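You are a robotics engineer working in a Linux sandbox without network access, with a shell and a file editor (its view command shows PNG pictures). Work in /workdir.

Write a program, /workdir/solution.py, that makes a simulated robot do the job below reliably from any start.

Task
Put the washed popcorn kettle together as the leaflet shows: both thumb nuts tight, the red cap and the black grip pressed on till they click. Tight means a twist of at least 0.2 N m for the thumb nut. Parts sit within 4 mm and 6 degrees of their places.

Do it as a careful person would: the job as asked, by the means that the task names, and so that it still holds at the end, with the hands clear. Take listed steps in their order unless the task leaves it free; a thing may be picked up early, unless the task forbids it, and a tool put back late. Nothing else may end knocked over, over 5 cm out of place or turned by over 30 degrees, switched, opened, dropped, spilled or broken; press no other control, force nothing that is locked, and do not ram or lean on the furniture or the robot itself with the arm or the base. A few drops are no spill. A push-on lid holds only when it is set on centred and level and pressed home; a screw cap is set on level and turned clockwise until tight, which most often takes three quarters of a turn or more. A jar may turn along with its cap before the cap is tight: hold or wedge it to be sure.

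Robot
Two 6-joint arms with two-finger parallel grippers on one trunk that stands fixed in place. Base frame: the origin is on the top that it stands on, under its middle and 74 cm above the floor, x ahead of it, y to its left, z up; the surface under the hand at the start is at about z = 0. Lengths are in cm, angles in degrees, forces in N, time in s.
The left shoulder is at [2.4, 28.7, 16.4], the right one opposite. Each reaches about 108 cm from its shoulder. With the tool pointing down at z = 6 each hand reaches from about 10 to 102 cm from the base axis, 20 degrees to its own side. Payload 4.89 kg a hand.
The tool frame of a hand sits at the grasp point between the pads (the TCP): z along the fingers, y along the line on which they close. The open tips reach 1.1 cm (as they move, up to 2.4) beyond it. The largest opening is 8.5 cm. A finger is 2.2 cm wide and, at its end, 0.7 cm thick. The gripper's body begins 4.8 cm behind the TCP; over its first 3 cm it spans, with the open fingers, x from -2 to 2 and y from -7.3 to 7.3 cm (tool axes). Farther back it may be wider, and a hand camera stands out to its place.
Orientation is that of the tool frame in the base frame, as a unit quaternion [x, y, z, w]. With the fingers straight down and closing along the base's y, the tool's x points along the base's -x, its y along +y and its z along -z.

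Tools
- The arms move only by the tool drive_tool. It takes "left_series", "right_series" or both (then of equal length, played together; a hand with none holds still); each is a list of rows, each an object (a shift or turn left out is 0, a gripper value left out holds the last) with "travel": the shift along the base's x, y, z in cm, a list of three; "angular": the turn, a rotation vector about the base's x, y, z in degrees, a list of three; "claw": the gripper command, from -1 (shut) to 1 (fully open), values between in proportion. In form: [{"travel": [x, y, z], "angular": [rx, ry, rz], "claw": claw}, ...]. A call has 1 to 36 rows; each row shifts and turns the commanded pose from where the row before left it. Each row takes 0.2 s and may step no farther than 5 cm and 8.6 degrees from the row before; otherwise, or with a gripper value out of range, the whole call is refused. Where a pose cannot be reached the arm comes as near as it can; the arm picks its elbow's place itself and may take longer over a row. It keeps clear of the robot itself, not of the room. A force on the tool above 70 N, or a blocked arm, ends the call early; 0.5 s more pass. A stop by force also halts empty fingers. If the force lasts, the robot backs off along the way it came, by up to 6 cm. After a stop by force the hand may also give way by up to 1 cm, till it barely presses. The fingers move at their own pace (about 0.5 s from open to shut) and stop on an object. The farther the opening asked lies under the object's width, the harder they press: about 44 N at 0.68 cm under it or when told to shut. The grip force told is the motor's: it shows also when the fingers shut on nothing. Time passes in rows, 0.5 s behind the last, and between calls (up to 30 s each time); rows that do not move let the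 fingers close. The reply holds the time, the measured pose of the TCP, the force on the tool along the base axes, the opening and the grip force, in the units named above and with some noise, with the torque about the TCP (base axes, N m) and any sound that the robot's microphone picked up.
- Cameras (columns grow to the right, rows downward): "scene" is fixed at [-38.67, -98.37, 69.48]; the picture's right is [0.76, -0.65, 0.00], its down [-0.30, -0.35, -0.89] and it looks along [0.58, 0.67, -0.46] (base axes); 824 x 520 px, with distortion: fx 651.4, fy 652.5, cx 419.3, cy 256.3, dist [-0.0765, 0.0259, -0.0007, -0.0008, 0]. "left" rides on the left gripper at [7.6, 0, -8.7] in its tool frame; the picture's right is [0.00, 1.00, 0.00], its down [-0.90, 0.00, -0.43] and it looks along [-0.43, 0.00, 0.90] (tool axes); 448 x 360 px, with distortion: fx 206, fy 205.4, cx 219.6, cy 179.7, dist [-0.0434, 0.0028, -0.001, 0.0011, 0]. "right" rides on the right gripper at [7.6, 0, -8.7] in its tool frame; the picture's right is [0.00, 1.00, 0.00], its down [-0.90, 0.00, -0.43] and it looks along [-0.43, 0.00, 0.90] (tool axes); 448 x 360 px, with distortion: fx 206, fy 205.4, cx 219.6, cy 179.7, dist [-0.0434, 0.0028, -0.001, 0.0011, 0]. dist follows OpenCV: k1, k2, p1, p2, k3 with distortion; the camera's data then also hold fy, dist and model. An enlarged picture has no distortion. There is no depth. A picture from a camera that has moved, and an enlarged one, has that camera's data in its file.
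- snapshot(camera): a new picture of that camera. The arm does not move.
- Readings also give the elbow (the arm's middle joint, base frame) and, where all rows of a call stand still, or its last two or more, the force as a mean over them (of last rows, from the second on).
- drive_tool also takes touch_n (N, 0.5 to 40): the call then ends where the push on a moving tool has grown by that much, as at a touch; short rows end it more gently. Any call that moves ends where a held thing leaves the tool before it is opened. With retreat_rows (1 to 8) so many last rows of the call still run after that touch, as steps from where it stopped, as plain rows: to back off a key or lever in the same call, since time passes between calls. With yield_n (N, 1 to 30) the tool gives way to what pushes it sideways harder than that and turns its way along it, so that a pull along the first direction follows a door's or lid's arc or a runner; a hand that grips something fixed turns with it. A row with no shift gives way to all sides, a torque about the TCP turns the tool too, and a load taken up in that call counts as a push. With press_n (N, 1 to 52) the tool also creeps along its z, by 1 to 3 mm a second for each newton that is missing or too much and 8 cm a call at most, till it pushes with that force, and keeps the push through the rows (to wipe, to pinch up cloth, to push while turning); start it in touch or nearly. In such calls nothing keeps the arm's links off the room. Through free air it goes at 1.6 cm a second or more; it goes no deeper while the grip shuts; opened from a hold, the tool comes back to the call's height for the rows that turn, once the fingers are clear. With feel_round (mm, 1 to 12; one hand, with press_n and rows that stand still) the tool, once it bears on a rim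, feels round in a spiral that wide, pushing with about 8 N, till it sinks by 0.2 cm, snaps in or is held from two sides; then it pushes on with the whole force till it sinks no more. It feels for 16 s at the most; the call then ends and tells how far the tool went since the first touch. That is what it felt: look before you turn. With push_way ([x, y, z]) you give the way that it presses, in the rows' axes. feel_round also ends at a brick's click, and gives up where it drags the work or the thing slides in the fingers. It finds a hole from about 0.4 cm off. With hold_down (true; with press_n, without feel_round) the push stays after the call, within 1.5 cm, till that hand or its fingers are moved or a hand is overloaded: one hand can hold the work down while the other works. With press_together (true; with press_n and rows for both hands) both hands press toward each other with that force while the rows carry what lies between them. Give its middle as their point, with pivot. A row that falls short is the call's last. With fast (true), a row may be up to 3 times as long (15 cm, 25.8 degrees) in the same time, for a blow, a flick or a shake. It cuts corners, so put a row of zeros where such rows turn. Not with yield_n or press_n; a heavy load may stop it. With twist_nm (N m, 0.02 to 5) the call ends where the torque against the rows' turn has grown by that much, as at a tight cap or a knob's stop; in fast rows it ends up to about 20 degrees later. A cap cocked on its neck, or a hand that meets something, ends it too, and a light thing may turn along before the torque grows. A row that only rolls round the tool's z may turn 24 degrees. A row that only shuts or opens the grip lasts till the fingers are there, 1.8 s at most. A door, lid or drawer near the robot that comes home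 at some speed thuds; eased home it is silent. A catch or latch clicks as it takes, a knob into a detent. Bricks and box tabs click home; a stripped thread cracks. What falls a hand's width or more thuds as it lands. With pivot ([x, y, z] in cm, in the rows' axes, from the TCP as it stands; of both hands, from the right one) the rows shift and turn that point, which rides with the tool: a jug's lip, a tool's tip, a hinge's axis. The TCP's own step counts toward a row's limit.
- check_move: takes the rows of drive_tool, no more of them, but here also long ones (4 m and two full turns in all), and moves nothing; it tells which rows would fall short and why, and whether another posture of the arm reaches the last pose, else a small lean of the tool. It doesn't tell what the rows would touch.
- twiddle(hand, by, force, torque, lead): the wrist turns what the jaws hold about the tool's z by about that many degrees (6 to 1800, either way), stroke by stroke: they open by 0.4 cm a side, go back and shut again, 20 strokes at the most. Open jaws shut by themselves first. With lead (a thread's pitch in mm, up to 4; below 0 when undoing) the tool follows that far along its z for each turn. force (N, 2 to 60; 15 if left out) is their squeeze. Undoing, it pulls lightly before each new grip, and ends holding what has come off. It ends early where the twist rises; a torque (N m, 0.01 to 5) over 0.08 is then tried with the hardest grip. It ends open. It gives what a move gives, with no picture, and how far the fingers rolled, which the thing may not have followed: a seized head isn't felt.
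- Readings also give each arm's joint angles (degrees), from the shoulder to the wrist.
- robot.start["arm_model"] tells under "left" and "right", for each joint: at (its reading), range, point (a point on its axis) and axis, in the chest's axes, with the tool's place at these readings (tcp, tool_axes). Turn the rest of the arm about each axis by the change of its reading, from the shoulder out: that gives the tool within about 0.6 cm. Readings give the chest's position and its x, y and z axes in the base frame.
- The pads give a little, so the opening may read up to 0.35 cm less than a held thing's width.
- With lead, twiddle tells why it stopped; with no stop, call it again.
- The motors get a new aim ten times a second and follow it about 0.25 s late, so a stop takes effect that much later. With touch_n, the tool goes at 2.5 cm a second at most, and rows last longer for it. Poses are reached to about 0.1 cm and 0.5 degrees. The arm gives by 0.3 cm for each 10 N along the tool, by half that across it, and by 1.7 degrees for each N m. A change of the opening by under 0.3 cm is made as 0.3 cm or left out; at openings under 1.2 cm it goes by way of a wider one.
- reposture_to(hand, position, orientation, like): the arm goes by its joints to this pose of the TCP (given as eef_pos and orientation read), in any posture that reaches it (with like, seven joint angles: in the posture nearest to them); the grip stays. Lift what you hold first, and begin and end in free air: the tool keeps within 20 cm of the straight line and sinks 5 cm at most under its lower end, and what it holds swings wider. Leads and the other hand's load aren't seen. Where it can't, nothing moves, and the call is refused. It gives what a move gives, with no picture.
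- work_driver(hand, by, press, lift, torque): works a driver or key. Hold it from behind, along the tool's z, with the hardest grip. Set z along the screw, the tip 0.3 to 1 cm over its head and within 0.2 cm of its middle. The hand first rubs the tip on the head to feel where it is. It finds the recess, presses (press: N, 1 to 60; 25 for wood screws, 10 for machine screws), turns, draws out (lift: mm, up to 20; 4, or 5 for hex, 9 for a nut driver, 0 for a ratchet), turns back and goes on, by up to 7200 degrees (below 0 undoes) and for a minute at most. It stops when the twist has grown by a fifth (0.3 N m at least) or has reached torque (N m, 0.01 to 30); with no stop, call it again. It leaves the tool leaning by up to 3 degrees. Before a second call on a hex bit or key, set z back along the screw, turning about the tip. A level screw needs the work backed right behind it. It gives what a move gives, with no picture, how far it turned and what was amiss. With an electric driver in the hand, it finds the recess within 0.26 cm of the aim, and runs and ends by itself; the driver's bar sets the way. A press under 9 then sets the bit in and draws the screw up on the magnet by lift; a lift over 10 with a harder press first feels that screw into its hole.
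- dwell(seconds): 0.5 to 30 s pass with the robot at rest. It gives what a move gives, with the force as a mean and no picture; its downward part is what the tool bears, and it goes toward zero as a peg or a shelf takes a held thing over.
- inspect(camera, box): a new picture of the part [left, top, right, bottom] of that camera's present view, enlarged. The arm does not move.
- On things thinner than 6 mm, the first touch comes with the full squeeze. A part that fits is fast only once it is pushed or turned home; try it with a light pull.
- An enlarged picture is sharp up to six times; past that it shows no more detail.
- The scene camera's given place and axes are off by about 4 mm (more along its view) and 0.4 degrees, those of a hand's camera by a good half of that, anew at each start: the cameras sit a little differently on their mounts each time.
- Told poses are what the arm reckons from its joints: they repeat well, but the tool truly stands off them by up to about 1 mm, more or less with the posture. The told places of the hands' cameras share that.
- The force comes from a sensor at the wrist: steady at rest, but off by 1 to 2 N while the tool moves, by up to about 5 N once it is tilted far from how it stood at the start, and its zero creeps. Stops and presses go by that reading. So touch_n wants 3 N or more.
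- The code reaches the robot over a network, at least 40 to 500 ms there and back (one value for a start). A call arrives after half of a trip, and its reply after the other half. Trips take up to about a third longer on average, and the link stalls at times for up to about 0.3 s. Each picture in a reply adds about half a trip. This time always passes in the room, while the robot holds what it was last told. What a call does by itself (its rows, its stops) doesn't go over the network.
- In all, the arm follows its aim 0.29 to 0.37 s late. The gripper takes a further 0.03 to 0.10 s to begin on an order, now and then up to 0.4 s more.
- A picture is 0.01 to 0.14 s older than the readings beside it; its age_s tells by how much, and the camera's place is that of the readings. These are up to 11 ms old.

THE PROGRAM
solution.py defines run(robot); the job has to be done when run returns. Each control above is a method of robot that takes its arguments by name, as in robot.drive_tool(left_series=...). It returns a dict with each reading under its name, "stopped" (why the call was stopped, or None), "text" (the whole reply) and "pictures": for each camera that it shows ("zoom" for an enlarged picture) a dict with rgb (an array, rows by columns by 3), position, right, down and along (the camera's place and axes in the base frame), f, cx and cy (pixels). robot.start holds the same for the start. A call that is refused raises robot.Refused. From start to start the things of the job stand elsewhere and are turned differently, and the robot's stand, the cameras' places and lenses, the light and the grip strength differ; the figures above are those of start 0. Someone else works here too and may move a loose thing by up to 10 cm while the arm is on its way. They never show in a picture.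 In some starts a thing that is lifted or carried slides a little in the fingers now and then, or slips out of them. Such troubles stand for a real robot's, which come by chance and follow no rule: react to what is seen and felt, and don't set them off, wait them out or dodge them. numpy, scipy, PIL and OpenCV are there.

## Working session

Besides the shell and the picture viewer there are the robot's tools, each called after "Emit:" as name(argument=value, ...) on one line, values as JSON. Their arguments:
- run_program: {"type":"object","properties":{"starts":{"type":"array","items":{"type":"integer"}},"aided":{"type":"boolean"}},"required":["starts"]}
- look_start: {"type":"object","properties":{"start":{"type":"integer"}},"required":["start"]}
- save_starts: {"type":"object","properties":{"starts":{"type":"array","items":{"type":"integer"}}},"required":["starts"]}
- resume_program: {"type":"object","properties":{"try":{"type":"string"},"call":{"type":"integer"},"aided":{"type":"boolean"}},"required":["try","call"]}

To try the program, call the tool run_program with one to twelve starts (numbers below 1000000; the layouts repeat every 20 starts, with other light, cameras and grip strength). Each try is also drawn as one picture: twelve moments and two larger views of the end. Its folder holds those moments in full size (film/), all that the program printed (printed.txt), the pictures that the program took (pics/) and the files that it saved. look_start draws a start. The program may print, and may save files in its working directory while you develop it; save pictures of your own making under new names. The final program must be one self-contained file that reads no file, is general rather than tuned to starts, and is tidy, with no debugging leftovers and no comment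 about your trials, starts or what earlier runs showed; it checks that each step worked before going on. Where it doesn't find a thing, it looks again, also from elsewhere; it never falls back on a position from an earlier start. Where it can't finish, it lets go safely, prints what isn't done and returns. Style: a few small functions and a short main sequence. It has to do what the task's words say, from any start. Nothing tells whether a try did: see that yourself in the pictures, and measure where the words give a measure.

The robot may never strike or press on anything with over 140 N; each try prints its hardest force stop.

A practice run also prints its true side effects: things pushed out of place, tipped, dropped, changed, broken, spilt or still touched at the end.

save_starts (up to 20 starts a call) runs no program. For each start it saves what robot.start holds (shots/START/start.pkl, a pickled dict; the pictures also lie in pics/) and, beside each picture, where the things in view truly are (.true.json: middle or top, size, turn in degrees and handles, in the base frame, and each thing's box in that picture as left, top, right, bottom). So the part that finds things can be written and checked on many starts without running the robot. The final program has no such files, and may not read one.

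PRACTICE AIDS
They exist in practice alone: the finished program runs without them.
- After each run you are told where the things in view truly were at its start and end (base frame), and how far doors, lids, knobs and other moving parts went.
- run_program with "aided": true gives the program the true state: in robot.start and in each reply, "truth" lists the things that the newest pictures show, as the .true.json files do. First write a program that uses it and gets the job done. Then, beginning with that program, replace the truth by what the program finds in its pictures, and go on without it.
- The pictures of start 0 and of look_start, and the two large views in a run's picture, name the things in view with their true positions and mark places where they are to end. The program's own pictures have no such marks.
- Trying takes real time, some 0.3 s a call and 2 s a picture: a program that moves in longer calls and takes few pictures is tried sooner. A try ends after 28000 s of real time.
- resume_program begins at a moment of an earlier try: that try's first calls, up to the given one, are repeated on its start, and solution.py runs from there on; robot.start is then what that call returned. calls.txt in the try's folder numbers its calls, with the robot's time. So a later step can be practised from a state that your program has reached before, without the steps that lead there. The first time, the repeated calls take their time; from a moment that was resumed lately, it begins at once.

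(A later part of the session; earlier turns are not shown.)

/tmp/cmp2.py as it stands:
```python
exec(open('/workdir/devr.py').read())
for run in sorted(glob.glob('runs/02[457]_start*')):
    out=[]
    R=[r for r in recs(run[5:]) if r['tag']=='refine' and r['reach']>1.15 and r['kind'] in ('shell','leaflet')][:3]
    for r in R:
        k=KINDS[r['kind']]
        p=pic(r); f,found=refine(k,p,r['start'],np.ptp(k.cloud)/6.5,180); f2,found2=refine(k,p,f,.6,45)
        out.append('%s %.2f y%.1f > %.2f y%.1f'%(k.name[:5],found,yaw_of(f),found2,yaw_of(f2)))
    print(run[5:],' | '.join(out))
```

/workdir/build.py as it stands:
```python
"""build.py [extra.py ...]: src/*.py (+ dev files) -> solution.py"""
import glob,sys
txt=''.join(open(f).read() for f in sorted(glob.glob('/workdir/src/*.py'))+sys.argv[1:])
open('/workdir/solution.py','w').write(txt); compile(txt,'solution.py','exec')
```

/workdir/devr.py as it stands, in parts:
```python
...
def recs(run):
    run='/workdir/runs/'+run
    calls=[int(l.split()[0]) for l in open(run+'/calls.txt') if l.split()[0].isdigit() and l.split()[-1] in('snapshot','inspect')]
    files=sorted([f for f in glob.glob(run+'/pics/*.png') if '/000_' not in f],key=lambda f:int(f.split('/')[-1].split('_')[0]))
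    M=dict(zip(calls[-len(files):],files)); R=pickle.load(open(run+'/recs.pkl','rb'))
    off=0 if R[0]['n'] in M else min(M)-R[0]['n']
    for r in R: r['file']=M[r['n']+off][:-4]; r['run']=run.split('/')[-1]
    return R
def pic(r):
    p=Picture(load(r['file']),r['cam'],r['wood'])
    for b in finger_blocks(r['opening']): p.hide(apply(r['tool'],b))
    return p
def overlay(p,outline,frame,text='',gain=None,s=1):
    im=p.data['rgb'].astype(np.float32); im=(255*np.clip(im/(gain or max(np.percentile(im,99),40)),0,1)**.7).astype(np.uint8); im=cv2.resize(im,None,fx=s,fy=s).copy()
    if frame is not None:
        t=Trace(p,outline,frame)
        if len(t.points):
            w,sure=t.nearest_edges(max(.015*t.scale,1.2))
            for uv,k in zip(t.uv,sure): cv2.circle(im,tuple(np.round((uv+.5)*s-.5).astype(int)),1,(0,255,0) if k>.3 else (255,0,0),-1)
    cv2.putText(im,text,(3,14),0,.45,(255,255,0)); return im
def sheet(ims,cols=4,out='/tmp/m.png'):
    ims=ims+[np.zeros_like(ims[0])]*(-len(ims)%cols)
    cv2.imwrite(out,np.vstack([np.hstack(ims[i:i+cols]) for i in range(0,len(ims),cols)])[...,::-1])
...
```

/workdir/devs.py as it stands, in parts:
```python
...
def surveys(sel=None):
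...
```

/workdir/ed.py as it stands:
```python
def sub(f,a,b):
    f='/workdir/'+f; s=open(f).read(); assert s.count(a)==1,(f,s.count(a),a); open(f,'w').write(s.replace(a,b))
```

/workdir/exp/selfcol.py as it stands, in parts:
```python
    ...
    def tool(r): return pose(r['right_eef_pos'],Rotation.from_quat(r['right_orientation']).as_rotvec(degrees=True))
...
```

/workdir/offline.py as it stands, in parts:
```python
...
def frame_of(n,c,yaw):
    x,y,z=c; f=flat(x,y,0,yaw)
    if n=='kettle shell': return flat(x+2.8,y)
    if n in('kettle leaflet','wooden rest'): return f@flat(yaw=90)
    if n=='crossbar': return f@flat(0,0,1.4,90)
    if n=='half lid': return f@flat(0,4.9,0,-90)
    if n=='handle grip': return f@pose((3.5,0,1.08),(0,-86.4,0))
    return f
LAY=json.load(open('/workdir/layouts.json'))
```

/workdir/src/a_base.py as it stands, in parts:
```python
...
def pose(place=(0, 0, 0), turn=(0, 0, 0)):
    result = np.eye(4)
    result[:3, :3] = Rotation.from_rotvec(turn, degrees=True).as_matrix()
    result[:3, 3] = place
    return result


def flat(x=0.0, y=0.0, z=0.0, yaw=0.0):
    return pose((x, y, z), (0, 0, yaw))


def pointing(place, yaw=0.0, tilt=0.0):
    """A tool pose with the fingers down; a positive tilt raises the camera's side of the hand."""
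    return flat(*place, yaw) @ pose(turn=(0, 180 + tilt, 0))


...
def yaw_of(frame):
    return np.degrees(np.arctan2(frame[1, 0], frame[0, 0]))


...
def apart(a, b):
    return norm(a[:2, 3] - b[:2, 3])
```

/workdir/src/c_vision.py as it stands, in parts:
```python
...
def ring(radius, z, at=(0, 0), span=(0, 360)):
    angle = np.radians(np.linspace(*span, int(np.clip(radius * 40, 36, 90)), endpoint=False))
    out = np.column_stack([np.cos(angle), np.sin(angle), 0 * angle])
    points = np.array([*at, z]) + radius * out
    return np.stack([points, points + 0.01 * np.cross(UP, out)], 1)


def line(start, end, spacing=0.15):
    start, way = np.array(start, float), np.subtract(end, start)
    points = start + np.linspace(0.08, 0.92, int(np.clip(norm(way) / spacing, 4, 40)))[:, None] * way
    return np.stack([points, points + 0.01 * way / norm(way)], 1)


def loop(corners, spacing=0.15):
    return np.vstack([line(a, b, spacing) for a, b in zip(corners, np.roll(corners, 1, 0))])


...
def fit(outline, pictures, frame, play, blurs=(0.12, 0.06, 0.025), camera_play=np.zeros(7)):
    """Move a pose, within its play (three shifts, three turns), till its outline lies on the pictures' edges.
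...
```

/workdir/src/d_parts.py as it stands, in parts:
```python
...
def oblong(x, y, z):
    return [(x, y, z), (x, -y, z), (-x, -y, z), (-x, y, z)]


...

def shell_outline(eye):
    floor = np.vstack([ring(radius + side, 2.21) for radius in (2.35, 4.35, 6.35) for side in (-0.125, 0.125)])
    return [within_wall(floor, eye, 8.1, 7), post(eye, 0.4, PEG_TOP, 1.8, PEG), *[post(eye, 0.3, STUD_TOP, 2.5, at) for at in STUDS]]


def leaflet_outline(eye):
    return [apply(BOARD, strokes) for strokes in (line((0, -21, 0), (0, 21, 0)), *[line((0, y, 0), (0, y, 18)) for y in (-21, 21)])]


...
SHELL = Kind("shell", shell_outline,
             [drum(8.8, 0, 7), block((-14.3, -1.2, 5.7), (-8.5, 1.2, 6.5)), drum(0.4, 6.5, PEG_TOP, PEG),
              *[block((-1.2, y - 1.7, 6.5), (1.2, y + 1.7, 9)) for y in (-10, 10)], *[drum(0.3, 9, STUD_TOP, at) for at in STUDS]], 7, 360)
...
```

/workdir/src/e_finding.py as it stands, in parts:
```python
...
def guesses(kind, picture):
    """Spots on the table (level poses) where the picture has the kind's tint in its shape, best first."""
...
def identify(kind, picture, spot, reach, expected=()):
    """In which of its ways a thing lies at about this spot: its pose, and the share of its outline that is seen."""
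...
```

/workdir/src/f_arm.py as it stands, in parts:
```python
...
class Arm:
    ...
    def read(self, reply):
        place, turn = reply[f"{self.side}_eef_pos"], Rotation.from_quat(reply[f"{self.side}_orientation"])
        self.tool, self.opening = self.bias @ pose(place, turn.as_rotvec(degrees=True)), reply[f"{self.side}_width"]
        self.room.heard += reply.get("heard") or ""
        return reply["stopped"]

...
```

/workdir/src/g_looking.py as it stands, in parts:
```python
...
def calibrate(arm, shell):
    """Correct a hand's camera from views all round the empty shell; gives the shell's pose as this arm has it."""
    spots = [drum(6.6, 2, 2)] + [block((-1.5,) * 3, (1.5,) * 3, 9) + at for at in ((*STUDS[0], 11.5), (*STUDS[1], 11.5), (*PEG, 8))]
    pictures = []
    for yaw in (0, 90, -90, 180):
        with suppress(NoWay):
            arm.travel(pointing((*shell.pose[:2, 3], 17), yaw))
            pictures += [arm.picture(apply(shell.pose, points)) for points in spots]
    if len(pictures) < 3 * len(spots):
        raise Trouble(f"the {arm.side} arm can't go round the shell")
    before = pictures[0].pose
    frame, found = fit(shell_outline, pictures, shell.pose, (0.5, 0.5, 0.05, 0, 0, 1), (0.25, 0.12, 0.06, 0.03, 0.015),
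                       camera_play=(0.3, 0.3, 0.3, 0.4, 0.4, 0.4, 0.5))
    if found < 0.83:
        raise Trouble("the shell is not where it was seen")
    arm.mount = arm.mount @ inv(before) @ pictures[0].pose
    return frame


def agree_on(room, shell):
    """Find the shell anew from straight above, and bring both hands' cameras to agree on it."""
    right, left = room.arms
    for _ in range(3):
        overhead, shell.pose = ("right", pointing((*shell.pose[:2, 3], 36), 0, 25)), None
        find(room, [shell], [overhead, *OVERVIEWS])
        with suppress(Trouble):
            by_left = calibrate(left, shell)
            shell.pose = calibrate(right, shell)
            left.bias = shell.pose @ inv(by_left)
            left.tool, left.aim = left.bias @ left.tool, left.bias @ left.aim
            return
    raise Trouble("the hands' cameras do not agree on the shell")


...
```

```bash
cd /workdir && python3 - <<'E'
exec(open('/workdir/devr.py').read())
ims=[]
for run in ('027_start90','027_start73'):
    r=[r for r in recs(run) if r['kind']=='shell'][1]; p=pic(r)
    ims.append(overlay(p,SHELL.outline,r['frame'],run,s=1.5))
def extra(eye): return [loop(oblong(1.2,1.7,9)+np.array([0,y,0])) for y in (-10,10)]+[loop([(-14.3,-1.2,6.5),(-14.3,1.2,6.5),(-8.5,1.2,6.5),(-8.5,-1.2,6.5)])]+[ring(8.8,7),ring(8.2,7)]
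for run in ('027_start90','027_start73'):
    r=[r for r in recs(run) if r['kind']=='shell'][1]; p=pic(r)
    ims.append(overlay(p,extra,flat(*r['frame'][:2,3]),run,s=1.5))
sheet(ims,2)
E
```

```text
(no output)
```

View /tmp/m.png

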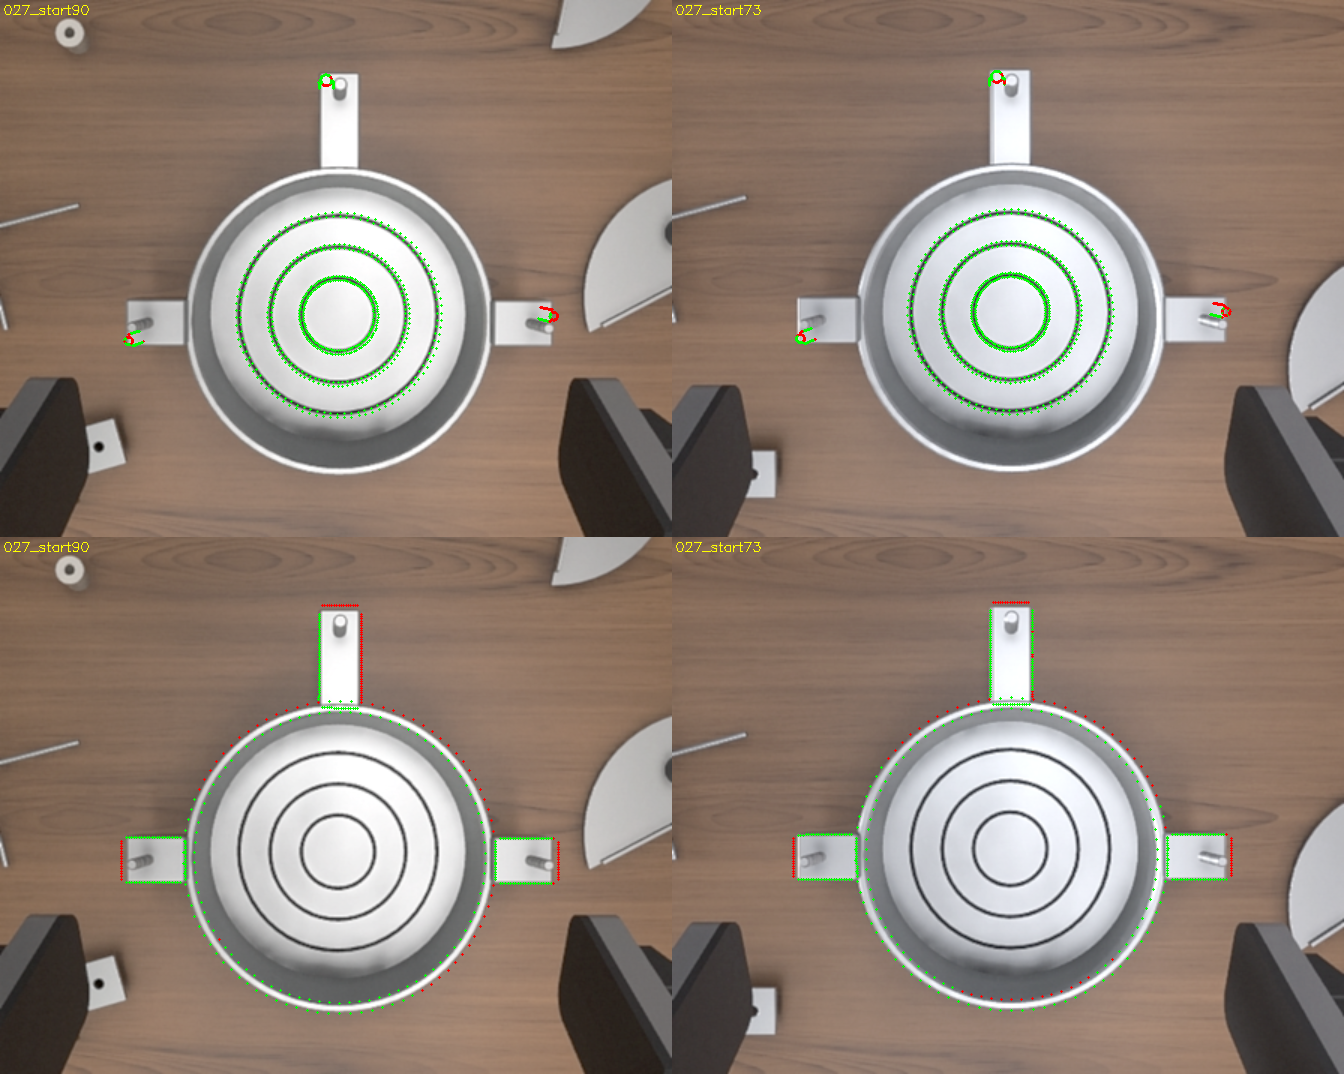

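```bash
cd /workdir && python3 - <<'E'
from ed import sub
sub('src/d_parts.py','''def shell_outline(eye):
    floor =''','''def shell_marks(eye):
    """The rings on the shell's floor and its three posts."""
    floor =''')
sub('src/d_parts.py','''def leaflet_outline(eye):''','''def shell_outline(eye):
    ears = [line((x, 8.5 * side, 9), (x, 11.4 * side, 9), 0.07) for x in (-1.2, 1.2) for side in (1, -1)]
    return [*shell_marks(eye), *ears, *[line((-8.8, y, 6.5), (-14, y, 6.5), 0.07) for y in (-1.1, 1.1)]]


def leaflet_outline(eye):''')
sub('src/g_looking.py',"fit(shell_outline, pictures,","fit(shell_marks, pictures,")
sub('src/g_looking.py','''    for _ in range(3):
        overhead, shell.pose = ("right", pointing((*shell.pose[:2, 3], 36), 0, 25)), None''','''    for yaw in (0, 60, -60):
        overhead, shell.pose = ("right", pointing((*shell.pose[:2, 3], 36), yaw, 25)), None''')
E
python3 /tmp/cmp2.py | sed 's/leafl[^|]*//'
```

```text
024_start63 shell 0.59 y103.4 > 0.59 y104.2 | 
024_start64 shell 0.88 y-0.2 > 0.88 y-0.2 | 
024_start65 shell 0.93 y-0.3 > 0.93 y-0.3 | 
024_start66 shell 0.88 y-0.3 > 0.88 y-0.3 | 
024_start67 shell 0.59 y103.3 > 0.59 y103.3 | 
024_start68 shell 0.58 y103.7 > 0.58 y103.8 | 
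025_start69 shell 0.57 y103.4 > 0.57 y103.2 | | shell 1.00 y0.0 > 1.00 y0.0
025_start70 shell 0.87 y0.1 > 0.87 y0.1 | | shell 0.97 y0.2 > 0.97 y0.2
025_start71 shell 0.58 y104.0 > 0.58 y104.1 | | shell 0.98 y0.3 > 0.98 y0.3
025_start72 shell 0.60 y-155.7 > 0.63 y-166.8 | shell 0.24 y140.5 > 0.31 y146.5 | 
027_start73 shell 0.65 y101.0 > 0.65 y101.1 | | shell 0.92 y0.1 > 0.92 y0.1
027_start74 shell 0.87 y-0.0 > 0.87 y-0.0 | | shell 0.92 y-0.0 > 0.93 y-0.0
027_start75 shell 0.55 y103.7 > 0.57 y104.8 | | shell 0.97 y0.1 > 0.97 y0.1
027_start76 shell 0.66 y-148.4 > 0.68 y-137.8 | | shell 0.96 y-0.0 > 0.96 y-0.0
027_start77 shell 0.59 y103.7 > 0.60 y104.1 | | shell 0.93 y-0.1 > 0.93 y-0.1
027_start78 shell 0.58 y104.9 > 0.58 y104.7 | | shell 1.00 y0.1 > 1.00 y0.1
027_start79 shell 0.88 y0.1 > 0.88 y0.1 | | shell 0.97 y0.2 > 0.97 y0.2
027_start80 shell 0.90 y-0.4 > 0.90 y-0.4 | | shell 0.91 y-0.2 > 0.91 y-0.2
027_start86 shell 0.87 y0.3 > 0.87 y0.3 | | shell 0.99 y0.3 > 0.99 y0.3
027_start90 shell 0.89 y-0.1 > 0.89 y-0.1 | | shell 0.91 y-0.0 > 0.91 y-0.0
```

```bash
cd /workdir && cat > /tmp/sh.py <<'E'
exec(open('/workdir/devr.py').read())
for n,pics,_ in surveys():
    T=next(frame_of(t['name'],t['c'],t['yaw']) for t in LAY[str(n%20)] if t['name']=='kettle shell'); out=[]
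    if n==20: print([p.tool[:3,3].round() for p in pics])
    for p in pics[:6]:
        s='  --  '
        for g in islice(guesses(SHELL,p),3):
            f,found=identify(SHELL,p,g,np.ptp(SHELL.cloud)/6.5)
            if found>.65: s='%.2f%s'%(found,'ok' if apart(f,T)<1.5 and abs(yaw_of(f))<2 else ' d%.0f y%.0f'%(apart(f,T),yaw_of(f))); break
        out.append(s)
    print(n,' | '.join(out),flush=True)
E
python3 /tmp/sh.py
```

```text
[array([ 40., -38.,  38.]), array([ 38., -28.,  24.]), array([ 42., -16.,  36.]), array([ 56., -16.,  40.]), array([ 56., -42.,  40.]), array([40., 38., 38.]), array([38., 28., 24.]), array([42., 16., 36.]), array([56., 16., 40.]), array([56., 42., 40.])]
20 0.93ok | 0.92ok | 0.93ok | 0.91ok | 0.90ok |   --  
21 0.89ok | 0.77ok | 0.92ok | 0.90ok | 0.87ok | 0.74 d1 y-105
22   --   |   --   | 0.90ok | 0.68 d1 y96 |   --   | 0.89ok
23 0.89ok |   --   | 0.93ok | 0.92ok |   --   | 0.94ok
24 0.93ok | 0.80ok | 0.93ok | 0.88ok | 0.91ok | 0.70 d1 y-102
25 0.85ok | 0.90ok | 0.90ok | 0.92ok | 0.92ok |   --  
26 0.94ok | 0.78ok | 0.93ok | 0.92ok | 0.87ok | 0.74 d0 y-105
27 0.89ok |   --   | 0.90ok | 0.69 d1 y96 | 0.89ok | 0.89ok
28   --   |   --   | 0.93ok | 0.87ok | 0.73 d0 y-141 | 0.92ok
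29   --   |   --   | 0.92ok | 0.87ok |   --   | 0.93ok
30 0.88ok | 0.76ok | 0.90ok | 0.90ok | 0.66 d1 y98 | 0.74 d1 y-104
31   --   |   --   | 0.93ok | 0.94ok | 0.76 d1 y-140 | 0.88ok
32   --   |   --   | 0.95ok | 0.91ok | 0.71 d1 y-141 | 0.89ok
33 0.92ok | 0.83ok | 0.95ok | 0.91ok | 0.92ok | 0.74 d0 y-92
34 0.91ok | 0.92ok | 0.92ok | 0.90ok | 0.81ok |   --  
35 0.92ok |   --   | 0.94ok | 0.92ok | 0.91ok | 0.92ok
36   --   |   --   | 0.93ok | 0.70 d0 y95 |   --   | 0.93ok
37   --   |   --   | 0.89ok | 0.93ok |   --   | 0.87ok
38   --   |   --   | 0.95ok | 0.85ok | 0.67 d1 y-140 | 0.93ok
39   --   | 0.91ok | 0.92ok | 0.92ok | 0.89ok | 0.90ok
```

```bash
cd /workdir && python3 build.py exp/log.py && cat > sumr.sh <<'E'
#!/bin/bash
# dev: short summary of a run's tries
for d in runs/$1_start*; do echo "== ${d#runs/}: $(grep -c 'hop \[' $d/printed.txt) threads, $(grep -c SLID $d/printed.txt) slid, $(tail -1 $d/printed.txt)"; grep -E "^[a-zA-Z]|STOPPED|HEARD [^s]|check_move|STAGING|False|hop None" $d/printed.txt | grep -v "torque asked for" | cut -c1-${2:-130} | uniq -f2 | head -${3:-14}; done
E
chmod +x sumr.sh; ./sumr.sh 027 | grep -A12 -E "start(79|86)"
```

```text
== 027_start79: 16 threads, 4 slid, 570 1268 END real 1813 cpu 42
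The kettle is put together.
== 027_start80: 0 threads, 0 slid, 193  254 END real 261 cpu 13
Stopped: the hands' cameras do not agree on the shell. Not done: inner pot, stirrer, spacer, spacer, crossbar, thumb nut, thumb nu
== 027_start86: 16 threads, 6 slid, 586 1326 END real 1863 cpu 46
The kettle is put together.
== 027_start90: 0 threads, 0 slid, 114  161 END real 170 cpu 8
Stopped: the hands' cameras do not agree on the shell. Not done: inner pot, stirrer, spacer, spacer, crossbar, thumb nut, thumb nu
```

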